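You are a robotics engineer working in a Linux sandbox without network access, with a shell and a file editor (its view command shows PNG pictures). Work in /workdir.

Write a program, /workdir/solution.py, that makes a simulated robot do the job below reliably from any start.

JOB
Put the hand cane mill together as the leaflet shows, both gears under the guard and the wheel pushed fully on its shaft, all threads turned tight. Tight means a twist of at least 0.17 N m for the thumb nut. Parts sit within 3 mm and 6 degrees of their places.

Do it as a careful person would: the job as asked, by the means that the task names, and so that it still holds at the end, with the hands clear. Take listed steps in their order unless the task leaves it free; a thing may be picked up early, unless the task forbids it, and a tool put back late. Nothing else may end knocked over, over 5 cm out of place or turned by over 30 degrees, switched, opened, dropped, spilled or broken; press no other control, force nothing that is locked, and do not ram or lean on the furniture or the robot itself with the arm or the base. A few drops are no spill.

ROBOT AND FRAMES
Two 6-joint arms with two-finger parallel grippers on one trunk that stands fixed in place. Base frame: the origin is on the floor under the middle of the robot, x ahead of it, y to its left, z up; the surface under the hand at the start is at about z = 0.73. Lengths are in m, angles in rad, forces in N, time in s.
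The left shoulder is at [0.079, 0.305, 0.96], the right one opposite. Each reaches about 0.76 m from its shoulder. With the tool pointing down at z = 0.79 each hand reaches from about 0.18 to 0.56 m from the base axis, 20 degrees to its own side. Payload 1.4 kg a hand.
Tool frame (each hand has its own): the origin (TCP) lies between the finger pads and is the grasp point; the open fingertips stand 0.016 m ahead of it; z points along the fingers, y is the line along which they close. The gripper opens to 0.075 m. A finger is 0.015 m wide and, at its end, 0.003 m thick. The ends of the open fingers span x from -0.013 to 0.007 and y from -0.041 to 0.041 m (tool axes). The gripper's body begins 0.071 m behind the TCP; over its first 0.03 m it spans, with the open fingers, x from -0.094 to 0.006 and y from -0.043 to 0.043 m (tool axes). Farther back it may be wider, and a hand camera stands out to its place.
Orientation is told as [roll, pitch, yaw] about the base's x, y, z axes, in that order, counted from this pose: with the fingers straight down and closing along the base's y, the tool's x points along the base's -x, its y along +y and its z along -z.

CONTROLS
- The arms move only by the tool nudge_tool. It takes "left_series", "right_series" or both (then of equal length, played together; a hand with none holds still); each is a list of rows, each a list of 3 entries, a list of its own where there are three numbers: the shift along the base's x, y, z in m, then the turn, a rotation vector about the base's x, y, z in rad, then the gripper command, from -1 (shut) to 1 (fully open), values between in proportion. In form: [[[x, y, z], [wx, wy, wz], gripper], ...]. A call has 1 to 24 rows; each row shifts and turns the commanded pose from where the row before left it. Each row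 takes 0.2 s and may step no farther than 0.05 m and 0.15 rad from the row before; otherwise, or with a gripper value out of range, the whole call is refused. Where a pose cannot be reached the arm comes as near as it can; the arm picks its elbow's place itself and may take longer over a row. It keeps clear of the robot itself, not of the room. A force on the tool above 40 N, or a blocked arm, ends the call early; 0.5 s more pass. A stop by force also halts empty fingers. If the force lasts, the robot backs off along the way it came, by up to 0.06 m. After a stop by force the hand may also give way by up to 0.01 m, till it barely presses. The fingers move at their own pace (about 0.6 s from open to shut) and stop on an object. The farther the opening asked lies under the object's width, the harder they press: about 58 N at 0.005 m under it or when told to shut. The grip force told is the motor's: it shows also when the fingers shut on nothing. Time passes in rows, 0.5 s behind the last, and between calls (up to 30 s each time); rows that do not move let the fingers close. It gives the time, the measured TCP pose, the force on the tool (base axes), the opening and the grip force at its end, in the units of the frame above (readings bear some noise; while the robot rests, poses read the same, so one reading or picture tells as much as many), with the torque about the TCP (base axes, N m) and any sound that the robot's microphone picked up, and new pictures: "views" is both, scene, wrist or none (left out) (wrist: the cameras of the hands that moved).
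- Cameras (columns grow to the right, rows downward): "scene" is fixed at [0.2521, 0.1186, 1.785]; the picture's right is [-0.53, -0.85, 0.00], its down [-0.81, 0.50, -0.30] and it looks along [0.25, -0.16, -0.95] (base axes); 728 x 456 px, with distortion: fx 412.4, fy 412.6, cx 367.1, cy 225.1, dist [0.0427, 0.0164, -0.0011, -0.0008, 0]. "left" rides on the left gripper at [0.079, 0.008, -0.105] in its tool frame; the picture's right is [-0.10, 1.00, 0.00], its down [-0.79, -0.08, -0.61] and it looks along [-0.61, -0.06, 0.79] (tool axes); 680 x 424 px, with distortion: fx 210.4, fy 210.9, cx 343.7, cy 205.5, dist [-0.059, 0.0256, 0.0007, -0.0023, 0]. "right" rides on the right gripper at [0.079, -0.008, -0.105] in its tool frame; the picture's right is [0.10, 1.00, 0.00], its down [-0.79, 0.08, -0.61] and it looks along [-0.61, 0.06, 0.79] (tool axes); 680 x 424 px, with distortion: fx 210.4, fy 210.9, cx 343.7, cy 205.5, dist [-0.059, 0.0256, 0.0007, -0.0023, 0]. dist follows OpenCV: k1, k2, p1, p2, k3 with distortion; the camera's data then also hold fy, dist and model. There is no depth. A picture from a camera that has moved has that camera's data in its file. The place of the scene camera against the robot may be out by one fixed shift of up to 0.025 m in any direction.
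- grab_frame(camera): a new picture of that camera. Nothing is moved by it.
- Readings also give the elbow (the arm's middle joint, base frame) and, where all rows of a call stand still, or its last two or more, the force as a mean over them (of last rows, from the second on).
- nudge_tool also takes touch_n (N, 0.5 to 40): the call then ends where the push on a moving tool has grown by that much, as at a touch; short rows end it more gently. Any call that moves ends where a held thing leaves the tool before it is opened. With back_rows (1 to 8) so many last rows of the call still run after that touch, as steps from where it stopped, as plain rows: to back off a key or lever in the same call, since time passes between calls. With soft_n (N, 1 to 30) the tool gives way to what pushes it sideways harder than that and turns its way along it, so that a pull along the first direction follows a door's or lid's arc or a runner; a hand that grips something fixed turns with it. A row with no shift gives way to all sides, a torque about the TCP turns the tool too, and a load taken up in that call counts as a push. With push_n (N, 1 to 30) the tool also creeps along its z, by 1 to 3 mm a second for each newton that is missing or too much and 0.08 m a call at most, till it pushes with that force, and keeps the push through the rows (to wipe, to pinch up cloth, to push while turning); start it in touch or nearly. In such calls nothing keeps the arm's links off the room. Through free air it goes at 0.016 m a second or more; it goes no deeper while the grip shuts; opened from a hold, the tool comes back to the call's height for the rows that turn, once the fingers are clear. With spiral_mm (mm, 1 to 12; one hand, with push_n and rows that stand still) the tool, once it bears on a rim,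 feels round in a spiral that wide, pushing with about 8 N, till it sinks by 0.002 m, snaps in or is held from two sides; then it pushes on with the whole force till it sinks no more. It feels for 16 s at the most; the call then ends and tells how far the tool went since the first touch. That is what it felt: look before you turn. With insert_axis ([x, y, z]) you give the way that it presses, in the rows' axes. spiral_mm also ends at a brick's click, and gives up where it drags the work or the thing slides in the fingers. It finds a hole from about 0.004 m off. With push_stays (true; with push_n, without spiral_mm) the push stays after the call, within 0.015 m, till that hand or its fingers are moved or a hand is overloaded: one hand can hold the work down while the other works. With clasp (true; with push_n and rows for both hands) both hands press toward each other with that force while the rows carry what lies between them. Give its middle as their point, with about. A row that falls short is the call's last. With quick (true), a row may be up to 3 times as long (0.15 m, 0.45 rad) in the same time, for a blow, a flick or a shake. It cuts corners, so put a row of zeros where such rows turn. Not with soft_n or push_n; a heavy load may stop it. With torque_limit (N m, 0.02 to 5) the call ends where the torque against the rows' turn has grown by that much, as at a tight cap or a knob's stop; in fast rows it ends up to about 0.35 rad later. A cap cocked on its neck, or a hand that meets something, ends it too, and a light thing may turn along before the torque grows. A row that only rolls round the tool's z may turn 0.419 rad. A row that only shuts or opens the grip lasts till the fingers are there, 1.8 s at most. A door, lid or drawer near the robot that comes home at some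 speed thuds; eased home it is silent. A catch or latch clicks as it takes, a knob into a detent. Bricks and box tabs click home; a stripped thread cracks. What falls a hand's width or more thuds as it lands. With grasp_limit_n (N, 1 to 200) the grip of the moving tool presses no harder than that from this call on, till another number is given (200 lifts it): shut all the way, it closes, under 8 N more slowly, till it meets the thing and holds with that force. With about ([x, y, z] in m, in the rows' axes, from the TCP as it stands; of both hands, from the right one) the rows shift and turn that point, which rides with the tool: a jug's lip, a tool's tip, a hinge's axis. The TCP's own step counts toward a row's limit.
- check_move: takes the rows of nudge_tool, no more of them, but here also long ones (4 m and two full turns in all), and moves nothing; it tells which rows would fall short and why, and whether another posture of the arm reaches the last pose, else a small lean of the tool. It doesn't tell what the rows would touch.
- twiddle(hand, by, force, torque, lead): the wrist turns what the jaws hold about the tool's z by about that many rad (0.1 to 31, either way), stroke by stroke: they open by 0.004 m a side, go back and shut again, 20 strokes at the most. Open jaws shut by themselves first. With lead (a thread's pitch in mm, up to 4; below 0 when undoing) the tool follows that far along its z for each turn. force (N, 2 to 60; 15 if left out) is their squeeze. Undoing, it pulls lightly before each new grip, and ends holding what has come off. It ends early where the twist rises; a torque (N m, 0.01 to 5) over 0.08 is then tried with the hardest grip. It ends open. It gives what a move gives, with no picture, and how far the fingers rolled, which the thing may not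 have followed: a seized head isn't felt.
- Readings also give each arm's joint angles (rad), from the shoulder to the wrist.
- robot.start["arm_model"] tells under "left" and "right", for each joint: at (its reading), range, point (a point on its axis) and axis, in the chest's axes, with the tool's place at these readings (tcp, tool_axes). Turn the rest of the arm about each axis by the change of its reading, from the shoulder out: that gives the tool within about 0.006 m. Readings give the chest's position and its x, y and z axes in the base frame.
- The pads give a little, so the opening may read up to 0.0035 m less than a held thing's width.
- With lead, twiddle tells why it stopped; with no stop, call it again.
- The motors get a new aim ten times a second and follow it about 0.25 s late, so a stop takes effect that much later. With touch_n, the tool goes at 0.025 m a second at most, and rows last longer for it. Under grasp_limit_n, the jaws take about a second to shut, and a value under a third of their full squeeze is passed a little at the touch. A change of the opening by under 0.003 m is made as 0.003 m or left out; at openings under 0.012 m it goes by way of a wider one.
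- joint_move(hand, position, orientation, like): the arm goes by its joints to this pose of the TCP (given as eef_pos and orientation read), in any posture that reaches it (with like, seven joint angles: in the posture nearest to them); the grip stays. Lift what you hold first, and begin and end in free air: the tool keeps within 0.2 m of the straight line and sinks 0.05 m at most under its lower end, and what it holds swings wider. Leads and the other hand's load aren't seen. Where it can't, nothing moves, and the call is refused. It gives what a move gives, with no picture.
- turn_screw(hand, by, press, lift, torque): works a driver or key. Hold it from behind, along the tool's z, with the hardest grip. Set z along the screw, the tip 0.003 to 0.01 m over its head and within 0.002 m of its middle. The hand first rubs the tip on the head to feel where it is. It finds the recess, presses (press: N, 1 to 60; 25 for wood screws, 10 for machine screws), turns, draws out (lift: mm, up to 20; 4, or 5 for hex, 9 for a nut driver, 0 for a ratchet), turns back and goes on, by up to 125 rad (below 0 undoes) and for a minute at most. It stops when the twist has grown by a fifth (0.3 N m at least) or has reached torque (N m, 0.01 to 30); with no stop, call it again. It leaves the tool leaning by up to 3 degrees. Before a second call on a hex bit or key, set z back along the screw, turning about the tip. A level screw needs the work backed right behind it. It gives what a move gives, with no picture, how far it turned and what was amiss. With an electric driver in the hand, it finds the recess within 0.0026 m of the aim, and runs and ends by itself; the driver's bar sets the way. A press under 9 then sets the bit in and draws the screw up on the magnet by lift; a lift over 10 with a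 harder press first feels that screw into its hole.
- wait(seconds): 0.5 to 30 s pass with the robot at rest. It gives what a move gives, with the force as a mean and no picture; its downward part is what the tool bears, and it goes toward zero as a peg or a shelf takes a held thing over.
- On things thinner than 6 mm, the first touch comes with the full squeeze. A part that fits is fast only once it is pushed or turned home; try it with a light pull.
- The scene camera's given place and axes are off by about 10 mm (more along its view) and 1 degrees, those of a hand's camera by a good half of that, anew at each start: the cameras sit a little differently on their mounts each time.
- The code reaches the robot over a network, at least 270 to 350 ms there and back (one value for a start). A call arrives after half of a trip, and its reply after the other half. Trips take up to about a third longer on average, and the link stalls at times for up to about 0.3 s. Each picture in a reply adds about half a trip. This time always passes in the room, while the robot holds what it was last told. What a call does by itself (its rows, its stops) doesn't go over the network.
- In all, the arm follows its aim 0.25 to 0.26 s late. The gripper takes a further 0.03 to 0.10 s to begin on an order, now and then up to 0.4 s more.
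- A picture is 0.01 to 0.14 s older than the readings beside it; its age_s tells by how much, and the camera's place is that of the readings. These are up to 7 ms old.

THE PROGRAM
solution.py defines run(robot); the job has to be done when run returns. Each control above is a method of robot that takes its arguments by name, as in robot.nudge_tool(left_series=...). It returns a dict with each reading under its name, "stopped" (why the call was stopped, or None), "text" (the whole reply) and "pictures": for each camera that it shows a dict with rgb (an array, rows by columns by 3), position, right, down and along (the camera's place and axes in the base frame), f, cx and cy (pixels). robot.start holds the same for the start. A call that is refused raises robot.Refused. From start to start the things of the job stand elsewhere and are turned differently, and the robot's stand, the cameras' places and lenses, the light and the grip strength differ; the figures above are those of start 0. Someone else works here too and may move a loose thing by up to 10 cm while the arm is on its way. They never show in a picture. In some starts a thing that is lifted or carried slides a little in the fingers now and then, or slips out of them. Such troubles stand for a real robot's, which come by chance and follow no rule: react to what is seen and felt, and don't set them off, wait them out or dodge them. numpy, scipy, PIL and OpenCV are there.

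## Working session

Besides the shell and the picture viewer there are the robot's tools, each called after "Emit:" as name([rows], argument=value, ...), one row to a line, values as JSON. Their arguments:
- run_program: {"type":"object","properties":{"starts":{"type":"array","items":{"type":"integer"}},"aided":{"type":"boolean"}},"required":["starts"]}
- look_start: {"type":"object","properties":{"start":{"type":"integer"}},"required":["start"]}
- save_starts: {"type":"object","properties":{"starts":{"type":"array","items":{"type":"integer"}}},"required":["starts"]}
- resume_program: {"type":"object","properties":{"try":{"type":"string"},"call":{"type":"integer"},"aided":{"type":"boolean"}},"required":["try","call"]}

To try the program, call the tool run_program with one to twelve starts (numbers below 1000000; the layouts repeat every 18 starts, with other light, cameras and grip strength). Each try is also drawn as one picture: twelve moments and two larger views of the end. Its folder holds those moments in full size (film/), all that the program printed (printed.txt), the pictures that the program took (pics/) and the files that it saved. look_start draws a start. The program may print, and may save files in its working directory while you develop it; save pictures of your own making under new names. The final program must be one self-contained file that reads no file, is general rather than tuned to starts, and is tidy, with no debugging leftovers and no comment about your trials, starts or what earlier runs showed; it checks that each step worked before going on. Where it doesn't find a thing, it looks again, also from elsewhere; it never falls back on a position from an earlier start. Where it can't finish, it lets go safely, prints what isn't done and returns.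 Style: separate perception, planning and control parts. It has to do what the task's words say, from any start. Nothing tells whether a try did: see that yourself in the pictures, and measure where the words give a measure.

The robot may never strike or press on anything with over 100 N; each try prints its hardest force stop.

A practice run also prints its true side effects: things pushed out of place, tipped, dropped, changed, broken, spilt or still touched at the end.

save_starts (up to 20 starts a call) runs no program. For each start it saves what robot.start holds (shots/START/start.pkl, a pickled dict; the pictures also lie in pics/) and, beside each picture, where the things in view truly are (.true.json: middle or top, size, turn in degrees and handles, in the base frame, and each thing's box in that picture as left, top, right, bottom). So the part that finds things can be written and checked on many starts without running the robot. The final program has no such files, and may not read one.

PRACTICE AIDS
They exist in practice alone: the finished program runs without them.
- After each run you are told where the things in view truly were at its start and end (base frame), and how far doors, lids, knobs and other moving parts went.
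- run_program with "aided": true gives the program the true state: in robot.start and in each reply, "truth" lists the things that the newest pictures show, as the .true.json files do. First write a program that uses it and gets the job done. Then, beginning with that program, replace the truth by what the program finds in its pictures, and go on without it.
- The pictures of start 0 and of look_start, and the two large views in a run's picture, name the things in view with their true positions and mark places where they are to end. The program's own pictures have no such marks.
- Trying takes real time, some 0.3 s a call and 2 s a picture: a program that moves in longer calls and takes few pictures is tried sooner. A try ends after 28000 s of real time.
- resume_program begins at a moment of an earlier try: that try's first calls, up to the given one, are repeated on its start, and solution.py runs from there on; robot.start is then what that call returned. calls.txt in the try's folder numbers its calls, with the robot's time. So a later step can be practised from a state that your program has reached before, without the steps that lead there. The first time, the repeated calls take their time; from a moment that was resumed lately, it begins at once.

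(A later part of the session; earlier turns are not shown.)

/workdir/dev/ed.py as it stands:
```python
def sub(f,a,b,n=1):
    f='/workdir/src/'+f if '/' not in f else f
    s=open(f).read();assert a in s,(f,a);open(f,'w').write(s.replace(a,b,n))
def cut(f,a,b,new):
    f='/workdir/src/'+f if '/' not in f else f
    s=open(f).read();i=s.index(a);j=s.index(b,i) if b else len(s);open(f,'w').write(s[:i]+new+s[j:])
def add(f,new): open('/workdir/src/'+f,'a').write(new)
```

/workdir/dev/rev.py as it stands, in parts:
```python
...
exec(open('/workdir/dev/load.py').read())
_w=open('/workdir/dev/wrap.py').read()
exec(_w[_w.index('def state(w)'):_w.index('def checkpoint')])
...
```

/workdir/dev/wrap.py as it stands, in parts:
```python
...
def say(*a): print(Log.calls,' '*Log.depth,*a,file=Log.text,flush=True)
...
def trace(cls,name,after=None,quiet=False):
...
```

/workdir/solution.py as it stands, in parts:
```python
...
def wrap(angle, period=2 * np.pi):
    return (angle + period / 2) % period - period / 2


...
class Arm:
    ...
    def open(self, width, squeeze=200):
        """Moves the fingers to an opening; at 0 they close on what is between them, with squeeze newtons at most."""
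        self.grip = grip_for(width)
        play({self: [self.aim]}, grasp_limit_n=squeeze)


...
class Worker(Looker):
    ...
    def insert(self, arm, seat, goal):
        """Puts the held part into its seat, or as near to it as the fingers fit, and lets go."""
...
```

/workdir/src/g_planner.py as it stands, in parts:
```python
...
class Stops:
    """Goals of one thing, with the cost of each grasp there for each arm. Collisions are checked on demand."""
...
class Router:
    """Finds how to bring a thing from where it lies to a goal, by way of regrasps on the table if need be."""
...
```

```bash
cd /workdir && grep -n "self.cost\|self.hops\|self.between" src/*.py dev/*.py tmp/*.py | head -30 && sed -n 70,100p dev/wrap.py
```

```text
src/g_planner.py:269:        self.costs = costs[keep] + ramp(touch, 0.6, 0.0) ** 2 + min(kind.mass, 0.5) * lever / 0.012
src/g_planner.py:382:        self.costs = np.full((len(arms), len(goals), len(poses)), np.inf, np.float32)
src/g_planner.py:390:                self.costs[a, j, usable] = posture_costs(arm.chain, goal.way, poses[usable]) + goal.cost
src/g_planner.py:392:                usable = np.isfinite(self.costs[:, j]).any(0)
src/g_planner.py:393:                self.costs[:, j, usable] += (2 * blindness(space, kind.shape, goal.mouth, poses[usable]) ** 2
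src/g_planner.py:395:        self.costs += self.grasps.costs / 2 + added
src/g_planner.py:396:        self.checked = np.zeros(self.costs.shape, bool)
src/g_planner.py:397:        self.best = self.grasps.by_family(self.costs)
src/g_planner.py:401:        return members[self.costs[a, j, members].argmin()]
src/g_planner.py:407:        total = np.where(self.checked[a, j], np.inf, self.costs[a, j] + elsewhere[self.grasps.family])
src/g_planner.py:409:        self.costs[a, j, batch] += clearance_cost(way_gaps(
src/g_planner.py:413:        self.best[a, j] = self.grasps.by_family(self.costs[a, j])
src/g_planner.py:430:            self.between = Stops(self.arms, self.space, self.kind, table_goals(self.kind, self.spots))
src/g_planner.py:432:        self.cost, self.hops = cost, hops
src/g_planner.py:448:        table, finish = self.between.best, self.last.best.min(1)
src/g_planner.py:460:                    origin = (self.between, taken_from[a, family])
tmp/sol_full.py:1548:        self.costs = costs[keep] + ramp(touch, 0.6, 0.0) ** 2 + min(kind.mass, 0.5) * lever / 0.012
tmp/sol_full.py:1656:        self.costs = np.full((len(arms), len(goals), len(poses)), np.inf, np.float32)
tmp/sol_full.py:1664:                self.costs[a, j, usable] = posture_costs(arm.chain, goal.way, poses[usable]) + goal.cost
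tmp/sol_full.py:1666:                usable = np.isfinite(self.costs[:, j]).any(0)
tmp/sol_full.py:1667:                self.costs[:, j, usable] += 2 * blindness(space, kind.shape, goal.mouth, poses[usable]) ** 2
tmp/sol_full.py:1668:        self.costs += self.grasps.costs / 2 + added
tmp/sol_full.py:1669:        self.checked = np.zeros(self.costs.shape, bool)
tmp/sol_full.py:1670:        self.best = self.grasps.by_family(self.costs)
tmp/sol_full.py:1674:        return members[self.costs[a, j, members].argmin()]
tmp/sol_full.py:1680:        total = np.where(self.checked[a, j], np.inf, self.costs[a, j] + elsewhere[self.grasps.family])
tmp/sol_full.py:1682:        self.costs[a, j, batch] += clearance_cost(way_gaps(self.arms[a].chain, self.spaces[a], self.kind, self.goals[j].way,
tmp/sol_full.py:1685:        self.best[a, j] = self.grasps.by_family(self.costs[a, j])
tmp/sol_full.py:1702:            self.between = Stops(self.arms, self.space, self.kind, table_goals(self.kind, self.spots))
tmp/sol_full.py:1704:        self.cost, self.hops = cost, hops
def play(aims,**k):
    try: _play(aims,**k)
    finally:
        r=next(iter(aims)).reply
        for a,rows in aims.items(): say(' >',a.side[0],len(rows),'p',a.tool.pose[:3,3]*1e3,'lag',a.lag()*1e3,rotvec(a.chain.tool(a.goal)[:3,:3]@a.chain.tool(a.tool.q)[:3,:3].T)/DEG,'F',np.array(r[a.side+'_ft_force']),'w %.1f'%(a.tool.opening*1e3),'tz %.2f'%r[a.side+'_torque'][2])
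if not getattr(Worker,'traced',0):
    Worker.traced=1
    trace(Looker,'look',after_look,True)
    trace(World,'search',lambda w,r,b,*a:say(' ->',*[nm(f)+str(apply(f.pose,b.kind.shape.middle)*1e3) for f in r[:3]]))
    trace(World,'adopt')
    _tri=World.triangulate
    def tri(w,b,shots):
        L=b.local;_tri(w,b,shots);say('triangulate',step_between(L,b.local)*U6)
    World.triangulate=tri
    trace(Router,'first_leg',lambda s,r:say('route',''.join('LR'[h[0]] for h in s.hops),'%.1f'%s.cost),True)
    trace(Job,'examine',lambda s,r,*a:say('OFF',r.shift*1e3,'%.1f'%(r.turn/DEG)))
    for cls in (Looker,Worker,Job):
        for n,f in list(vars(cls).items()):
            if callable(f) and n not in('look','use','goals','spots','choose','watch','__init__','spot','examine','_hunches','find_strays','undone') and not isinstance(f,staticmethod): trace(cls,n,lambda s,r,*a,**k:r is not None and not isinstance(r,(tuple,dict,list,np.ndarray)) and not callable(r) and say(' =',nm(r) or r))
def moved(T):
    """Logs things that jump while no hand holds them."""
    W=Log.worker.world if Log.worker else None
    held=[middle_of(b) for b in W.parts if b.held] if W else []
    for t in T:
        c=np.array(t['centre']);old=Log.seen.setdefault(t['name'],[])
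        d=[norm(c-o) for o in old];many={'half bearing':4,'double bearing':2,'thumb nut':2}.get(t['name'],1)
        if not d or (min(d)>.004 and len(old)<many): old.append(c);continue
        k=int(np.argmin(d))
        if d[k]>.004 and not any(norm(c-h)<.04 for h in held) and not Log.carry: say('MOVED',t['name'],old[k]*1e3,c*1e3,'tilt',t['tilt'])
        if many==1 or d[k]<=.004: old[k]=c
        else: old.append(c)
```

```bash
cd /workdir && sed -n 340,470p src/g_planner.py
```

```text
# mouth is its pose as it meets the seat.
Goal = namedtuple('Goal', 'way cost rest release mouth lean span',
                  defaults=[0.0, None, None, None, np.pi, FULL_OPENING])
Leg = namedtuple('Leg', 'arm grasp width goal slanted', defaults=[False])


def seat_goals(seat, frame, rests):
    lead = np.array(seat.lead) * MM
    return [Goal(frame @ polyline(shifted(rest, release), lead - release), 0.5 * k, rest, release,
                 frame @ shifted(rest, (seat.depth + 4) * MM * unit(lead[-1])), seat.lean * DEG, seat.span * MM)
            for rest in rests for k, release in enumerate(np.array(seat.release) * MM)]


def table_goals(kind, spots):
    """Ways to set a thing down; those on which it would stand tall and tippy cost more."""
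    goals = []
    for bed in kind.beds:
        corners = apply(bed, kind.shape.vertices)
        feet = corners[corners[:, 2] < 0.3 * MM, :2]
        tippy = ramp(corners[:, 2].max() / (np.ptp(feet, axis=0).min() + MM), 2, 6)
        goals += [Goal(line(shifted(T, spot), 0.035 * Z), 0.7 * tippy)
                  for spot in spots for T in resting_turns(kind, [bed], 30 * DEG)]
    return goals


def hanging_goals(kind, local, opening, spots):
    """Ways to put a held thing down on whichever corner comes lowest. The lower its middle ends, the better."""
    tools = pose(R=ATTITUDES[::7])
    poses, hand = tools @ local, apply(tools, hand_points(ajar(opening), True))
    origins = apply(poses, [kind.shape.middle])[:, 0]
    heights = origins[:, 2] - np.minimum(apply(poses, kind.shape.vertices)[..., 2].min(1), hand[..., 2].min(1) - 3 * MM)
    return [Goal(line(shifted(T, spot - origin + height * Z), 0.035 * Z), 40 * height)
            for spot in spots for T, origin, height in zip(poses, origins, heights)]


class Stops:
    """Goals of one thing, with the cost of each grasp there for each arm. Collisions are checked on demand."""

    def __init__(self, arms, space, kind, goals, added=0.0):
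        self.arms, self.kind, self.goals, self.grasps = arms, kind, goals, Grasps.of(kind)
        self.spaces = beside_parked(space, arms)
        poses, levels = self.grasps.poses, {}
        self.costs = np.full((len(arms), len(goals), len(poses)), np.inf, np.float32)
        for j, goal in enumerate(goals):
            T = goal.way[-1]
            key = tuple(T[2].round(5))
            if key not in levels:
                levels[key] = Space([]).hand_gap(T @ poses, self.grasps.widths, False) > 0.8 * MM
            usable = levels[key] & (-poses[:, :3, 2] @ (way_back(goal.way) @ T[:3, :3]) >= np.cos(goal.lean))
            for a, arm in enumerate(arms):
                self.costs[a, j, usable] = posture_costs(arm.chain, goal.way, poses[usable]) + goal.cost
            if goal.rest is not None:
                usable = np.isfinite(self.costs[:, j]).any(0)
                self.costs[:, j, usable] += (2 * blindness(space, kind.shape, goal.mouth, poses[usable]) ** 2
                                             + 6 * (self.grasps.widths[usable] > goal.span))
        self.costs += self.grasps.costs / 2 + added
        self.checked = np.zeros(self.costs.shape, bool)
        self.best = self.grasps.by_family(self.costs)

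    def member(self, a, j, family):
        members = np.flatnonzero(self.grasps.family == family)
        return members[self.costs[a, j, members].argmin()]

    def confirm(self, a, j, family, elsewhere):
        """Whether the family's best grasp is known to be free. If not, checks a batch of the most promising."""
        if self.checked[a, j, self.member(a, j, family)]:
            return True
        total = np.where(self.checked[a, j], np.inf, self.costs[a, j] + elsewhere[self.grasps.family])
        batch = np.argsort(total)[:min(16 + self.checked[a, j].sum(), np.isfinite(total).sum())]
        self.costs[a, j, batch] += clearance_cost(way_gaps(
            self.arms[a].chain, self.spaces[a], self.kind, self.goals[j].way,
            self.grasps.poses[batch], self.grasps.widths[batch]))
        self.checked[a, j, batch] = True
        self.best[a, j] = self.grasps.by_family(self.costs[a, j])
        return False


class Router:
    """Finds how to bring a thing from where it lies to a goal, by way of regrasps on the table if need be."""
    LEG_COST = 3.0

    def __init__(self, arms, space, kind, lift, goals, spots, shunned=0.0):
        self.arms, self.space, self.kind, self.spots = arms, space, kind, spots
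        self.first = Stops(arms, space, kind, [Goal(lift)], shunned)
        self.last = Stops(arms, space, kind, goals)

    def first_leg(self):
        """The first leg of the cheapest route, or None."""
        cost, hops = self._search(self._direct)
        if cost > 2 * self.LEG_COST and np.isfinite(self.first.best).any() and self.kind.beds and self.spots:
            self.between = Stops(self.arms, self.space, self.kind, table_goals(self.kind, self.spots))
            cost, hops = min((cost, hops), self._search(self._by_stopovers), key=lambda route: route[0])
        self.cost, self.hops = cost, hops
        if not hops:
            return None
        a, family, _, (stops, j) = hops[0]
        grasps, goal = stops.grasps, stops.goals[j]
        taken, left = self.first.member(a, 0, family), stops.member(a, j, family)
        twin = grasps.poses[left] @ inv(grasps.poses[taken])
        goal = goal._replace(way=goal.way @ twin, rest=None if goal.rest is None else goal.rest @ twin)
        return Leg(self.arms[a], grasps.poses[taken], grasps.widths[taken], goal)

    def _direct(self):
        total = self.first.best + self.last.best
        a, j, family = np.unravel_index(total.argmin(), total.shape)
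        return total[a, j, family], [(a, family, (self.first, 0), (self.last, j))]

    def _by_stopovers(self):
        table, finish = self.between.best, self.last.best.min(1)
        holding, trail, best = self.first.best[:, 0], [], (np.inf, [])
        for depth in (1, 2, 3):
            arrive = (holding[:, None] + table).transpose(1, 0, 2).reshape(table.shape[1], -1)
            regrasp = (arrive.min(1) + self.LEG_COST)[None, :, None] + table
            holding = regrasp.min(1)
            trail.append((arrive.argmin(1), regrasp.argmin(1)))
            total = holding + finish
            if total.min() < best[0]:
                a, family = np.unravel_index(total.argmin(), total.shape)
                target, hops = (self.last, self.last.best[a, :, family].argmin()), []
                for came_with, taken_from in trail[::-1]:
                    origin = (self.between, taken_from[a, family])
                    hops.append((a, family, origin, target))
                    target, (a, family) = origin, np.unravel_index(came_with[origin[1]], total.shape)
                best = total.min(), [(a, family, (self.first, 0), target)] + hops[::-1]
            if best[0] < (depth + 2) * self.LEG_COST:
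                break
        return best

    @staticmethod
    def _search(cheapest):
        """Checks the cheapest route for collisions, batch by batch, until it has passed all checks."""
```

```bash
cd /workdir && sed -n 468,485p src/g_planner.py && python - <<'E'
import sys;sys.path.insert(0,'/workdir/dev')
from ed import *
sub('g_planner.py',"        self.cost, self.hops = cost, hops\n","")
sub('g_planner.py',"        self.last = Stops(arms, space, kind, goals)\n","        self.last = Stops(arms, space, kind, goals)\n        self.between = None\n")
s=open('/workdir/dev/wrap.py').read()
a="""    trace(Router,'first_leg',lambda s,r:say('route',''.join('LR'[h[0]] for h in s.hops),'%.1f'%s.cost),True)\n"""
assert a in s
b="""    _srch=Router._search
    def srch(cheapest):
        c,h=_srch(cheapest);say('route',''.join('LR'[k[0]] for k in h),'%.1f'%c);return c,h
    Router._search=staticmethod(srch)
"""
open('/workdir/dev/wrap.py','w').write(s.replace(a,b))
E
python dev/build.py dev/wrap.py dev/full.py && cat dev/full.py && wc -l solution.py
```

```text
    @staticmethod
    def _search(cheapest):
        """Checks the cheapest route for collisions, batch by batch, until it has passed all checks."""
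        for _ in range(500):
            cost, hops = cheapest()
            if not np.isfinite(cost):
                break
            visits = [(a, family, here, there) for a, family, *ends in hops for here, there in (ends, ends[::-1])]
            visits.sort(key=lambda visit: len(visit[2][0].goals))
            if all(stops.confirm(a, j, family, other.best[a, k]) for a, family, (stops, j), (other, k) in visits):
                return cost, hops
        return np.inf, []


def slanted_leg(arms, space, kind, lift):
    """A way to take a thing that no square grasp reaches: closed on at a slant, it swivels or wedges in the fingers."""
    grasps, thing, skin = Grasps.of(kind), space_around(kind.shape), kind.shape.skin(3)
    picks = RANDOM.integers(len(grasps.poses), size=40000)
3171 lines
RESUME=None
def run(robot):
    w=begin(robot,Job,RESUME)
    try:
        if not RESUME: w.survey();checkpoint(w,'survey');w.place_frame()
        for k,seat in enumerate(LEAFLET):
            if not any(b.seat is seat for b in w.world.parts): checkpoint(w,k);w.install(seat)
        w.review()
    except Exception as e: say(traceback.format_exc());print('failed',repr(e));checkpoint(w,'fail')
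    try: w.stand_down();w.look('scene');checkpoint(w,'end')
    except Exception as e: say(traceback.format_exc());print('failed',repr(e))
    finally: print('undone',w.undone());end()
3171 solution.py
```

Emit:
run_program(starts=[42,36,73,57,44,46,48,49,52], aided=true)

```text
start 42: the program ran to its end; ended at 2869 s after 1483 calls; force stops 0; side effects: none; picture: runs/033_start42/film.png
truly, at the start (base frame, m): cane mill frame middle [0.502, -0.082, 0.809], turned 107.0 degrees; juice pan middle [0.672, 0.314, 0.746], turned -96.0 degrees; half bearing middle [0.566, 0.072, 0.742], turned -82.0 degrees; double bearing middle [0.471, 0.233, 0.759], turned -96.0 degrees; half bearing middle [0.477, 0.297, 0.748], turned -96.0 degrees; half bearing middle [0.465, -0.311, 0.748], turned -84.0 degrees; double bearing middle [0.472, -0.375, 0.759], turned -84.0 degrees; half bearing middle [0.479, -0.44, 0.748], turned -84.0 degrees; short roller middle [0.557, 0.306, 0.767], turned 174.0 degrees; long roller middle [0.553, -0.394, 0.767], turned -174.0 degrees; gear guard middle [0.674, 0.177, 0.808], turned -96.0 degrees; mill top plate middle [0.677, -0.474, 0.747], turned 6.0 degrees; hand wheel middle [0.666, -0.331, 0.765], turned 66.0 degrees; feed chute middle [0.729, -0.019, 0.743], turned -60.0 degrees; thumb nut middle [0.483, 0.362, 0.749], turned -96.0 degrees; thumb nut middle [0.486, -0.505, 0.749], turned -84.0 degrees
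truly, at the end (base frame, m): cane mill frame middle [0.345, -0.045, 0.809], turned -41.0 degrees; juice pan middle [0.344, -0.045, 0.756], turned 138.0 degrees; half bearing middle [0.306, -0.01, 0.784], turned 139.0 degrees; half bearing middle [0.386, -0.08, 0.784], turned -41.0 degrees; double bearing middle [0.385, -0.08, 0.819], turned -41.0 degrees; half bearing middle [0.385, -0.08, 0.854], turned -41.0 degrees; short roller middle [0.34, -0.041, 0.796], turned -131.0 degrees; long roller middle [0.35, -0.049, 0.842], turned -131.0 degrees; gear guard middle [0.287, 0.005, 0.818], turned -41.0 degrees; mill top plate middle [0.346, -0.046, 0.878], turned -41.0 degrees; hand wheel middle [0.418, -0.108, 0.842], turned 49.0 degrees; feed chute middle [0.305, -0.091, 0.785], turned -41.0 degrees; thumb nut middle [0.29, -0.028, 0.888], turned 175.0 degrees; thumb nut middle [0.401, -0.062, 0.888], turned 133.0 degrees; tea cup middle [0.48, 0.658, 0.771], turned 176.0 degrees; tea cup middle [0.428, 0.71, 0.771], turned 145.0 degrees
undone []

start 36: the program ran to its end; ended at 2854 s after 1479 calls; force stops 0; side effects: none; picture: runs/033_start36/film.png
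truly, at the start (base frame, m): cane mill frame middle [0.537, -0.092, 0.809], turned -98.0 degrees; juice pan middle [0.632, 0.308, 0.746], turned -89.0 degrees; half bearing middle [0.442, 0.139, 0.748], turned -89.0 degrees; double bearing middle [0.441, 0.204, 0.759], turned -89.0 degrees; half bearing middle [0.44, 0.269, 0.748], turned -89.0 degrees; half bearing middle [0.434, -0.286, 0.748], turned -89.0 degrees; double bearing middle [0.435, -0.351, 0.759], turned -89.0 degrees; half bearing middle [0.436, -0.416, 0.748], turned -89.0 degrees; short roller middle [0.518, 0.287, 0.767], turned -179.0 degrees; long roller middle [0.515, -0.377, 0.767], turned -179.0 degrees; gear guard middle [0.649, 0.172, 0.808], turned -89.0 degrees; mill top plate middle [0.631, -0.467, 0.747], turned 1.0 degrees; hand wheel middle [0.633, -0.324, 0.765], turned 61.0 degrees; feed chute middle [0.6, 0.1, 0.756], turned -104.0 degrees; thumb nut middle [0.438, 0.334, 0.749], turned -89.0 degrees; thumb nut middle [0.438, -0.481, 0.749], turned -89.0 degrees
truly, at the end (base frame, m): cane mill frame middle [0.346, -0.045, 0.809], turned -41.0 degrees; juice pan middle [0.345, -0.045, 0.756], turned -41.0 degrees; half bearing middle [0.387, -0.08, 0.784], turned -41.0 degrees; double bearing middle [0.387, -0.08, 0.819], turned -41.0 degrees; half bearing middle [0.386, -0.08, 0.854], turned -41.0 degrees; short roller middle [0.342, -0.041, 0.796], turned -131.0 degrees; long roller middle [0.352, -0.049, 0.842], turned -131.0 degrees; gear guard middle [0.289, 0.005, 0.818], turned -40.0 degrees; mill top plate middle [0.346, -0.045, 0.878], turned -41.0 degrees; hand wheel middle [0.419, -0.108, 0.842], turned 50.0 degrees; feed chute middle [0.306, -0.091, 0.785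], turned -41.0 degrees; thumb nut middle [0.291, -0.029, 0.888], turned 93.0 degrees; thumb nut middle [0.402, -0.062, 0.888], turned -13.0 degrees; tea cup middle [0.43, 0.658, 0.771], turned 176.0 degrees; tea cup middle [0.378, 0.71, 0.771], turned 145.0 degrees; second mill tray middle [0.549, -0.384, 0.749], turned -89.0 degrees
Trying again: the long roller is not in the hand as it was.
Trying again: the long roller is not where it was.
undone []

start 73: the program ran to its end; ended at 2545 s after 1296 calls; force stops 0; side effects: none; picture: runs/033_start73/film.png
truly, at the start (base frame, m): cane mill frame middle [0.559, 0.022, 0.809], turned -63.0 degrees; juice pan middle [0.623, 0.415, 0.746], turned -87.0 degrees; half bearing middle [0.441, 0.239, 0.748], turned -87.0 degrees; double bearing middle [0.437, 0.304, 0.759], turned -87.0 degrees; half bearing middle [0.433, 0.369, 0.748], turned -87.0 degrees; half bearing middle [0.432, -0.196, 0.748], turned -91.0 degrees; double bearing middle [0.43, -0.261, 0.759], turned -91.0 degrees; half bearing middle [0.429, -0.326, 0.748], turned -91.0 degrees; short roller middle [0.511, 0.389, 0.767], turned -177.0 degrees; long roller middle [0.509, -0.29, 0.767], turned 179.0 degrees; gear guard middle [0.647, 0.28, 0.808], turned -87.0 degrees; mill top plate middle [0.621, -0.385, 0.747], turned -1.0 degrees; hand wheel middle [0.629, -0.242, 0.765], turned 59.0 degrees; feed chute middle [0.524, 0.246, 0.775], turned -87.0 degrees; thumb nut middle [0.429, 0.434, 0.749], turned -87.0 degrees; thumb nut middle [0.428, -0.391, 0.749], turned -91.0 degrees
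truly, at the end (base frame, m): cane mill frame middle [0.343, 0.088, 0.809], turned -42.0 degrees; juice pan middle [0.342, 0.088, 0.756], turned 138.0 degrees; half bearing middle [0.304, 0.123, 0.784], turned 138.0 degrees; double bearing middle [0.304, 0.123, 0.819], turned 139.0 degrees; half bearing middle [0.304, 0.123, 0.854], turned 139.0 degrees; double bearing middle [0.383, 0.052, 0.819], turned -42.0 degrees; short roller middle [0.338, 0.092, 0.796], turned -131.0 degrees; long roller middle [0.349, 0.084, 0.842], turned 49.0 degrees; gear guard middle [0.286, 0.139, 0.818], turned -42.0 degrees; mill top plate middle [0.343, 0.087, 0.878], turned 138.0 degrees; hand wheel middle [0.416, 0.025, 0.842], turned 49.0 degrees; feed chute middle [0.303, 0.042, 0.785], turned -42.0 degrees; thumb nut middle [0.288, 0.105, 0.888], turned 19.0 degrees; thumb nut middle [0.399, 0.07, 0.888], turned -146.0 degrees; first mill tray middle [0.548, 0.345, 0.749], turned -87.0 degrees; second mill tray middle [0.543, -0.298, 0.749], turned -91.0 degrees
undone []

start 57: the program ran to its end; ended at 2622 s after 1311 calls; force stops 0; side effects: none; picture: runs/033_start57/film.png
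truly, at the start (base frame, m): cane mill frame middle [0.525, 0.016, 0.809], turned 70.0 degrees; juice pan middle [0.685, 0.405, 0.746], turned -90.0 degrees; half bearing middle [0.509, 0.172, 0.742], turned -93.0 degrees; double bearing middle [0.492, 0.305, 0.759], turned -90.0 degrees; half bearing middle [0.492, 0.37, 0.748], turned -90.0 degrees; half bearing middle [0.47, -0.202, 0.748], turned -86.0 degrees; double bearing middle [0.474, -0.266, 0.759], turned -86.0 degrees; half bearing middle [0.479, -0.331, 0.748], turned -86.0 degrees; short roller middle [0.571, 0.386, 0.767], turned 180.0 degrees; long roller middle [0.555, -0.288, 0.767], turned -176.0 degrees; gear guard middle [0.7, 0.268, 0.808], turned -90.0 degrees; mill top plate middle [0.676, -0.372, 0.747], turned 4.0 degrees; hand wheel middle [0.67, -0.229, 0.765], turned 64.0 degrees; feed chute middle [0.658, 0.207, 0.752], turned 105.0 degrees; thumb nut middle [0.492, 0.435, 0.749], turned -90.0 degrees; thumb nut middle [0.484, -0.396, 0.749], turned -86.0 degrees
truly, at the end (base frame, m): cane mill frame middle [0.342, -0.048, 0.809], turned -41.0 degrees; juice pan middle [0.342, -0.047, 0.756], turned 139.0 degrees; half bearing middle [0.302, -0.013, 0.784], turned -41.0 degrees; half bearing middle [0.302, -0.013, 0.854], turned 139.0 degrees; half bearing middle [0.382, -0.083, 0.784], turned -41.0 degrees; half bearing middle [0.382, -0.083, 0.854], turned -41.0 degrees; short roller middle [0.337, -0.044, 0.796], turned -131.0 degrees; long roller middle [0.348, -0.052, 0.842], turned -131.0 degrees; gear guard middle [0.285, 0.003, 0.818], turned -41.0 degrees; mill top plate middle [0.343, -0.048, 0.878], turned -41.0 degrees; hand wheel middle [0.415, -0.11, 0.842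], turned 49.0 degrees; feed chute middle [0.302, -0.094, 0.785], turned -41.0 degrees; thumb nut middle [0.287, -0.031, 0.888], turned -91.0 degrees; thumb nut middle [0.398, -0.065, 0.888], turned 123.0 degrees; first mill tray middle [0.605, 0.34, 0.749], turned -90.0 degrees; second mill tray middle [0.59, -0.293, 0.749], turned -86.0 degrees
Trying again: the half bearing is not in its seat.
undone []

start 44: the program ran to its end; ended at 1277 s after 611 calls; force stops 0; side effects: none; picture: runs/033_start44/film.png
truly, at the start (base frame, m): cane mill frame middle [0.591, -0.054, 0.809], turned -23.0 degrees; juice pan middle [0.67, 0.37, 0.746], turned -78.0 degrees; half bearing middle [0.488, 0.094, 0.742], turned -83.0 degrees; double bearing middle [0.501, 0.232, 0.759], turned -78.0 degrees; half bearing middle [0.488, 0.295, 0.748], turned -78.0 degrees; half bearing middle [0.483, -0.248, 0.748], turned -89.0 degrees; double bearing middle [0.484, -0.313, 0.759], turned -89.0 degrees; half bearing middle [0.485, -0.378, 0.748], turned -89.0 degrees; short roller middle [0.562, 0.327, 0.767], turned -168.0 degrees; long roller middle [0.563, -0.339, 0.767], turned -179.0 degrees; gear guard middle [0.712, 0.24, 0.808], turned -78.0 degrees; mill top plate middle [0.679, -0.43, 0.747], turned 1.0 degrees; hand wheel middle [0.681, -0.287, 0.765], turned 61.0 degrees; feed chute middle [0.639, 0.156, 0.751], turned 70.0 degrees; thumb nut middle [0.474, 0.359, 0.749], turned -78.0 degrees; thumb nut middle [0.486, -0.443, 0.749], turned -89.0 degrees
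truly, at the end (base frame, m): cane mill frame middle [0.344, -0.047, 0.809], turned -41.0 degrees; juice pan middle [0.67, 0.37, 0.746], turned -78.0 degrees; half bearing middle [0.232, 0.145, 0.742], turned -131.0 degrees; double bearing middle [0.501, 0.232, 0.759], turned -78.0 degrees; half bearing middle [0.488, 0.295, 0.748], turned -78.0 degrees; half bearing middle [0.483, -0.248, 0.748], turned -89.0 degrees; double bearing middle [0.484, -0.313, 0.759], turned -89.0 degrees; half bearing middle [0.485, -0.378, 0.748], turned -89.0 degrees; short roller middle [0.562, 0.327, 0.767], turned -168.0 degrees; long roller middle [0.563, -0.339, 0.767], turned -179.0 degrees; gear guard middle [0.712, 0.24, 0.808], turned -78.0 degrees; mill top plate middle [0.679, -0.43, 0.747], turned 1.0 degrees; hand wheel middle [0.681, -0.287, 0.765], turned 61.0 degrees; feed chute middle [0.639, 0.156, 0.751], turned 70.0 degrees; thumb nut middle [0.474, 0.359, 0.749], turned -78.0 degrees; thumb nut middle [0.486, -0.443, 0.749], turned -89.0 degrees
Trying again: the left arm has not got where it was sent.
failed Trouble('the frame could not be stood in front of the robot')
undone ['juice pan', 'half bearing', 'half bearing', 'short roller', 'double bearing', 'double bearing', 'long roller', 'half bearing', 'half bearing', 'top plate', 'thumb nut', 'thumb nut', 'feed chute', 'gear guard', 'hand wheel']

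start 46: the program ran to its end; ended at 2875 s after 1514 calls; force stops 0; side effects: none; picture: runs/033_start46/film.png
truly, at the start (base frame, m): cane mill frame middle [0.497, 0.124, 0.809], turned -12.0 degrees; juice pan middle [0.689, 0.529, 0.746], turned -88.0 degrees; half bearing middle [0.507, 0.327, 0.748], turned -76.0 degrees; double bearing middle [0.5, 0.421, 0.759], turned -88.0 degrees; half bearing middle [0.498, 0.486, 0.748], turned -88.0 degrees; half bearing middle [0.485, -0.063, 0.748], turned -92.0 degrees; double bearing middle [0.483, -0.128, 0.759], turned -92.0 degrees; half bearing middle [0.481, -0.193, 0.748], turned -92.0 degrees; short roller middle [0.576, 0.506, 0.767], turned -178.0 degrees; long roller middle [0.561, -0.158, 0.767], turned 178.0 degrees; gear guard middle [0.71, 0.394, 0.808], turned -88.0 degrees; mill top plate middle [0.672, -0.254, 0.747], turned -2.0 degrees; hand wheel middle [0.681, -0.111, 0.765], turned 58.0 degrees; feed chute middle [0.67, 0.208, 0.743], turned -24.0 degrees; thumb nut middle [0.495, 0.551, 0.749], turned -88.0 degrees; thumb nut middle [0.479, -0.258, 0.749], turned -92.0 degrees
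truly, at the end (base frame, m): cane mill frame middle [0.343, 0.09, 0.809], turned -41.0 degrees; juice pan middle [0.343, 0.089, 0.756], turned -41.0 degrees; double bearing middle [0.303, 0.125, 0.819], turned -40.0 degrees; half bearing middle [0.303, 0.125, 0.854], turned -40.0 degrees; double bearing middle [0.384, 0.056, 0.819], turned -40.0 degrees; short roller middle [0.338, 0.095, 0.796], turned -130.0 degrees; long roller middle [0.349, 0.087, 0.842], turned -130.0 degrees; gear guard middle [0.285, 0.14, 0.818], turned -41.0 degrees; mill top plate middle [0.344, 0.091, 0.878], turned 139.0 degrees; hand wheel middle [0.417, 0.029, 0.842], turned 50.0 degrees; feed chute middle [0.304, 0.044, 0.785], turned -41.0 degrees; thumb nut middle [0.287, 0.107, 0.888], turned 172.0 degrees; thumb nut middle [0.399, 0.074, 0.888], turned -34.0 degrees; first mill tray middle [0.612, 0.461, 0.749], turned -88.0 degrees
Trying again: the thumb nut is not where it was.
undone []

start 48: the program ran to its end; ended at 3056 s after 1562 calls; force stops 0; side effects: none; picture: runs/033_start48/film.png
truly, at the start (base frame, m): cane mill frame middle [0.505, 0.08, 0.809], turned 88.0 degrees; juice pan middle [0.662, 0.502, 0.746], turned -90.0 degrees; half bearing middle [0.515, 0.226, 0.742], turned 114.0 degrees; double bearing middle [0.47, 0.402, 0.759], turned -90.0 degrees; half bearing middle [0.469, 0.467, 0.748], turned -90.0 degrees; half bearing middle [0.487, -0.154, 0.748], turned -87.0 degrees; double bearing middle [0.49, -0.219, 0.759], turned -87.0 degrees; half bearing middle [0.494, -0.284, 0.748], turned -87.0 degrees; short roller middle [0.548, 0.483, 0.767], turned -180.0 degrees; long roller middle [0.57, -0.243,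 0.767], turned -177.0 degrees; gear guard middle [0.678, 0.366, 0.808], turned -90.0 degrees; mill top plate middle [0.689, -0.329, 0.747], turned 3.0 degrees; hand wheel middle [0.687, -0.186, 0.765], turned 63.0 degrees; feed chute middle [0.721, 0.094, 0.743], turned -118.0 degrees; thumb nut middle [0.469, 0.532, 0.749], turned -90.0 degrees; thumb nut middle [0.497, -0.349, 0.749], turned -87.0 degrees
truly, at the end (base frame, m): cane mill frame middle [0.347, 0.092, 0.809], turned -41.0 degrees; juice pan middle [0.345, 0.093, 0.756], turned -42.0 degrees; half bearing middle [0.307, 0.128, 0.854], turned -41.0 degrees; long roller middle [0.353, 0.089, 0.842], turned -131.0 degrees; gear guard middle [0.289, 0.143, 0.818], turned -41.0 degrees; mill top plate middle [0.347, 0.092, 0.878], turned 139.0 degrees; hand wheel middle [0.42, 0.03, 0.842], turned 49.0 degrees; feed chute middle [0.307, 0.046, 0.785], turned -41.0 degrees; thumb nut middle [0.292, 0.109, 0.888], turned 168.0 degrees; thumb nut middle [0.403, 0.075, 0.888], turned -77.0 degrees; first mill tray middle [0.583, 0.437, 0.749], turned -90.0 degrees; second mill tray middle [0.605, -0.248, 0.749], turned -87.0 degrees
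undone []

start 49: the program ran to its end; ended at 1730 s after 899 calls; force stops 0; side effects: none; picture: runs/033_start49/film.png
truly, at the start (base frame, m): cane mill frame middle [0.503, 0.094, 0.809], turned 75.0 degrees; juice pan middle [0.685, 0.505, 0.746], turned -90.0 degrees; half bearing middle [0.559, 0.255, 0.742], turned -147.0 degrees; double bearing middle [0.492, 0.405, 0.759], turned -90.0 degrees; half bearing middle [0.492, 0.47, 0.748], turned -90.0 degrees; half bearing middle [0.481, -0.09, 0.748], turned -92.0 degrees; double bearing middle [0.479, -0.155, 0.759], turned -92.0 degrees; half bearing middle [0.477, -0.22, 0.748], turned -92.0 degrees; short roller middle [0.571, 0.486, 0.767], turned 180.0 degrees; long roller middle [0.557, -0.185, 0.767], turned 178.0 degrees; gear guard middle [0.7, 0.368, 0.808], turned -90.0 degrees; mill top plate middle [0.668, -0.281, 0.747], turned -2.0 degrees; hand wheel middle [0.677, -0.138, 0.765], turned 58.0 degrees; feed chute middle [0.705, 0.281, 0.749], turned 75.0 degrees; thumb nut middle [0.492, 0.535, 0.749], turned -90.0 degrees; thumb nut middle [0.475, -0.285, 0.749], turned -92.0 degrees
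truly, at the end (base frame, m): cane mill frame middle [0.343, 0.09, 0.809], turned -41.0 degrees; juice pan middle [0.341, 0.091, 0.756], turned -41.0 degrees; double bearing middle [0.303, 0.126, 0.819], turned -41.0 degrees; half bearing middle [0.303, 0.125, 0.854], turned -41.0 degrees; short roller middle [0.34, 0.094, 0.796], turned -131.0 degrees; long roller middle [0.347, 0.086, 0.842], turned 49.0 degrees; gear guard middle [0.7, 0.368, 0.808], turned -90.0 degrees; mill top plate middle [0.343, 0.091, 0.878], turned 139.0 degrees; hand wheel middle [0.677, -0.138, 0.765], turned 58.0 degrees; feed chute middle [0.705, 0.281, 0.749], turned 75.0 degrees; thumb nut middle [0.492, 0.535, 0.749], turned -90.0 degrees; thumb nut middle [0.56, -0.251, 0.749], turned -46.0 degrees; first mill tray middle [0.605, 0.44, 0.749], turned -90.0 degrees; scrap tray middle [0.038, -0.723, 0.731], turned -88.0 degrees
Trying again: the thumb nut is not where it was.
Trying again: there is no way to bring the thumb nut to its seat.
failed Trouble('the thumb nut could not be put in')
undone ['thumb nut', 'thumb nut', 'feed chute', 'gear guard', 'hand wheel']

start 52: the program ran to its end; ended at 2686 s after 1370 calls; force stops 0; side effects: none; picture: runs/033_start52/film.png
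truly, at the start (base frame, m): cane mill frame middle [0.49, 0.157, 0.809], turned -111.0 degrees; juice pan middle [0.685, 0.555, 0.746], turned -90.0 degrees; half bearing middle [0.492, 0.39, 0.748], turned -90.0 degrees; double bearing middle [0.492, 0.455, 0.759], turned -90.0 degrees; half bearing middle [0.492, 0.52, 0.748], turned -90.0 degrees; half bearing middle [0.467, -0.045, 0.748], turned -91.0 degrees; double bearing middle [0.466, -0.11, 0.759], turned -91.0 degrees; half bearing middle [0.465, -0.175, 0.748], turned -91.0 degrees; short roller middle [0.571, 0.536, 0.767], turned 180.0 degrees; long roller middle [0.544, -0.139, 0.767], turned 179.0 degrees; gear guard middle [0.7, 0.418, 0.808], turned -90.0 degrees; mill top plate middle [0.657, -0.233, 0.747], turned -1.0 degrees; hand wheel middle [0.664, -0.09, 0.765], turned 59.0 degrees; feed chute middle [0.576, 0.392, 0.775], turned -90.0 degrees; thumb nut middle [0.492, 0.585, 0.749], turned -90.0 degrees; thumb nut middle [0.464, -0.24, 0.749], turned -91.0 degrees
truly, at the end (base frame, m): cane mill frame middle [0.344, 0.091, 0.809], turned -41.0 degrees; juice pan middle [0.345, 0.091, 0.756], turned -41.0 degrees; half bearing middle [0.305, 0.126, 0.784], turned 139.0 degrees; double bearing middle [0.304, 0.126, 0.819], turned -41.0 degrees; half bearing middle [0.304, 0.126, 0.854], turned 139.0 degrees; double bearing middle [0.384, 0.056, 0.819], turned -41.0 degrees; short roller middle [0.34, 0.096, 0.796], turned -131.0 degrees; long roller middle [0.35, 0.087, 0.842], turned 49.0 degrees; gear guard middle [0.286, 0.142, 0.818], turned -41.0 degrees; mill top plate middle [0.344, 0.091, 0.878], turned 138.0 degrees; hand wheel middle [0.417, 0.029, 0.842], turned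 49.0 degrees; feed chute middle [0.304, 0.045, 0.785], turned -41.0 degrees; thumb nut middle [0.289, 0.108, 0.888], turned -16.0 degrees; thumb nut middle [0.4, 0.074, 0.888], turned 159.0 degrees; first mill tray middle [0.605, 0.49, 0.749], turned -90.0 degrees; scrap tray middle [0.038, -0.673, 0.731], turned -88.0 degrees
solution.py:1065: RuntimeWarning: divide by zero encountered in divide
  u, v = np.moveaxis(ends[1][..., :2] / ends[1][..., 2:] - ends[0][..., :2] / ends[0][..., 2:], -1, 0)
solution.py:1067: RuntimeWarning: invalid value encountered in subtract
  agree = (grain[..., 0] * (v * v - u * u) - grain[..., 1] * 2 * u * v) / (u * u + v * v + 1e-12)
solution.py:1067: RuntimeWarning: invalid value encountered in multiply
  agree = (grain[..., 0] * (v * v - u * u) - grain[..., 1] * 2 * u * v) / (u * u + v * v + 1e-12)
undone []
```

```bash
cd /workdir && grep -E "TROUBLE|!!|CHECKPOINT" runs/033_start44/log.txt | head -60; echo; grep -E "TROUBLE|!!|CHECKPOINT" runs/033_start49/log.txt | head -60; cat dev/L.sh
```

```text
15  CHECKPOINT survey call 15 t 44 cpu 11
155     TROUBLE _lift_along the left arm has not got where it was sent
165    TROUBLE carry_frame the left arm has not got where it was sent
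608   TROUBLE place_frame the frame could not be stood in front of the robot
608  CHECKPOINT fail call 608 t 992 cpu 145
611  CHECKPOINT end call 611 t 997 cpu 146

14  CHECKPOINT survey call 14 t 51 cpu 11
155  CHECKPOINT 0 call 155 t 321 cpu 57
245  CHECKPOINT 1 call 245 t 445 cpu 73
317  CHECKPOINT 2 call 317 t 550 cpu 81
361  CHECKPOINT 3 call 361 t 616 cpu 88
405  CHECKPOINT 4 call 405 t 688 cpu 97
463  CHECKPOINT 5 call 463 t 771 cpu 105
513  CHECKPOINT 6 call 513 t 846 cpu 110
564  CHECKPOINT 7 call 564 t 924 cpu 119
612  CHECKPOINT 8 call 612 t 1001 cpu 125
691  CHECKPOINT 9 call 691 t 1115 cpu 135
764  CHECKPOINT 10 call 764 t 1209 cpu 145
768      TROUBLE close_on the thumb nut is not where it was
768     TROUBLE pick the thumb nut is not where it was
768    TROUBLE fetch the thumb nut is not where it was
773    TROUBLE fetch there is no way to bring the thumb nut to its seat
777    TROUBLE fetch there is no way to bring the thumb nut to its seat
782    TROUBLE fetch there is no way to bring the thumb nut to its seat
786    TROUBLE fetch there is no way to bring the thumb nut to its seat
790    TROUBLE fetch there is no way to bring the thumb nut to its seat
794    TROUBLE fetch there is no way to bring the thumb nut to its seat
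799    TROUBLE fetch there is no way to bring the thumb nut to its seat
803    TROUBLE fetch there is no way to bring the thumb nut to its seat
807    TROUBLE fetch there is no way to bring the thumb nut to its seat
811    TROUBLE fetch there is no way to bring the thumb nut to its seat
815    TROUBLE fetch there is no way to bring the thumb nut to its seat
820    TROUBLE fetch there is no way to bring the thumb nut to its seat
824    TROUBLE fetch there is no way to bring the thumb nut to its seat
828    TROUBLE fetch there is no way to bring the thumb nut to its seat
832    TROUBLE fetch there is no way to bring the thumb nut to its seat
836    TROUBLE fetch there is no way to bring the thumb nut to its seat
840    TROUBLE fetch there is no way to bring the thumb nut to its seat
844    TROUBLE fetch there is no way to bring the thumb nut to its seat
848    TROUBLE fetch there is no way to bring the thumb nut to its seat
852    TROUBLE fetch there is no way to bring the thumb nut to its seat
856    TROUBLE fetch there is no way to bring the thumb nut to its seat
860    TROUBLE fetch there is no way to bring the thumb nut to its seat
864    TROUBLE fetch there is no way to bring the thumb nut to its seat
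868    TROUBLE fetch there is no way to bring the thumb nut to its seat
872    TROUBLE fetch there is no way to bring the thumb nut to its seat
876    TROUBLE fetch there is no way to bring the thumb nut to its seat
880    TROUBLE fetch there is no way to bring the thumb nut to its seat
884    TROUBLE fetch there is no way to bring the thumb nut to its seat
889    TROUBLE fetch there is no way to bring the thumb nut to its seat
893    TROUBLE fetch there is no way to bring the thumb nut to its seat
897    TROUBLE fetch there is no way to bring the thumb nut to its seat
897   TROUBLE install the thumb nut could not be put in
897  CHECKPOINT fail call 897 t 1473 cpu 254
899  CHECKPOINT end call 899 t 1476 cpu 254
#!/bin/bash
# L.sh RUN from to [exclude]
sed -E 's/(lef|rig)[0-9]:[0-9\/]+ //g; s/ +/ /g; s/\[ /[/g' /workdir/runs/$1/log.txt | awk -v a=$2 -v b=$3 '$1>=a && $1<=b' | grep -v MOVED | grep -Ev "${4:-zzzz}" | cut -c1-${W:-170}
```

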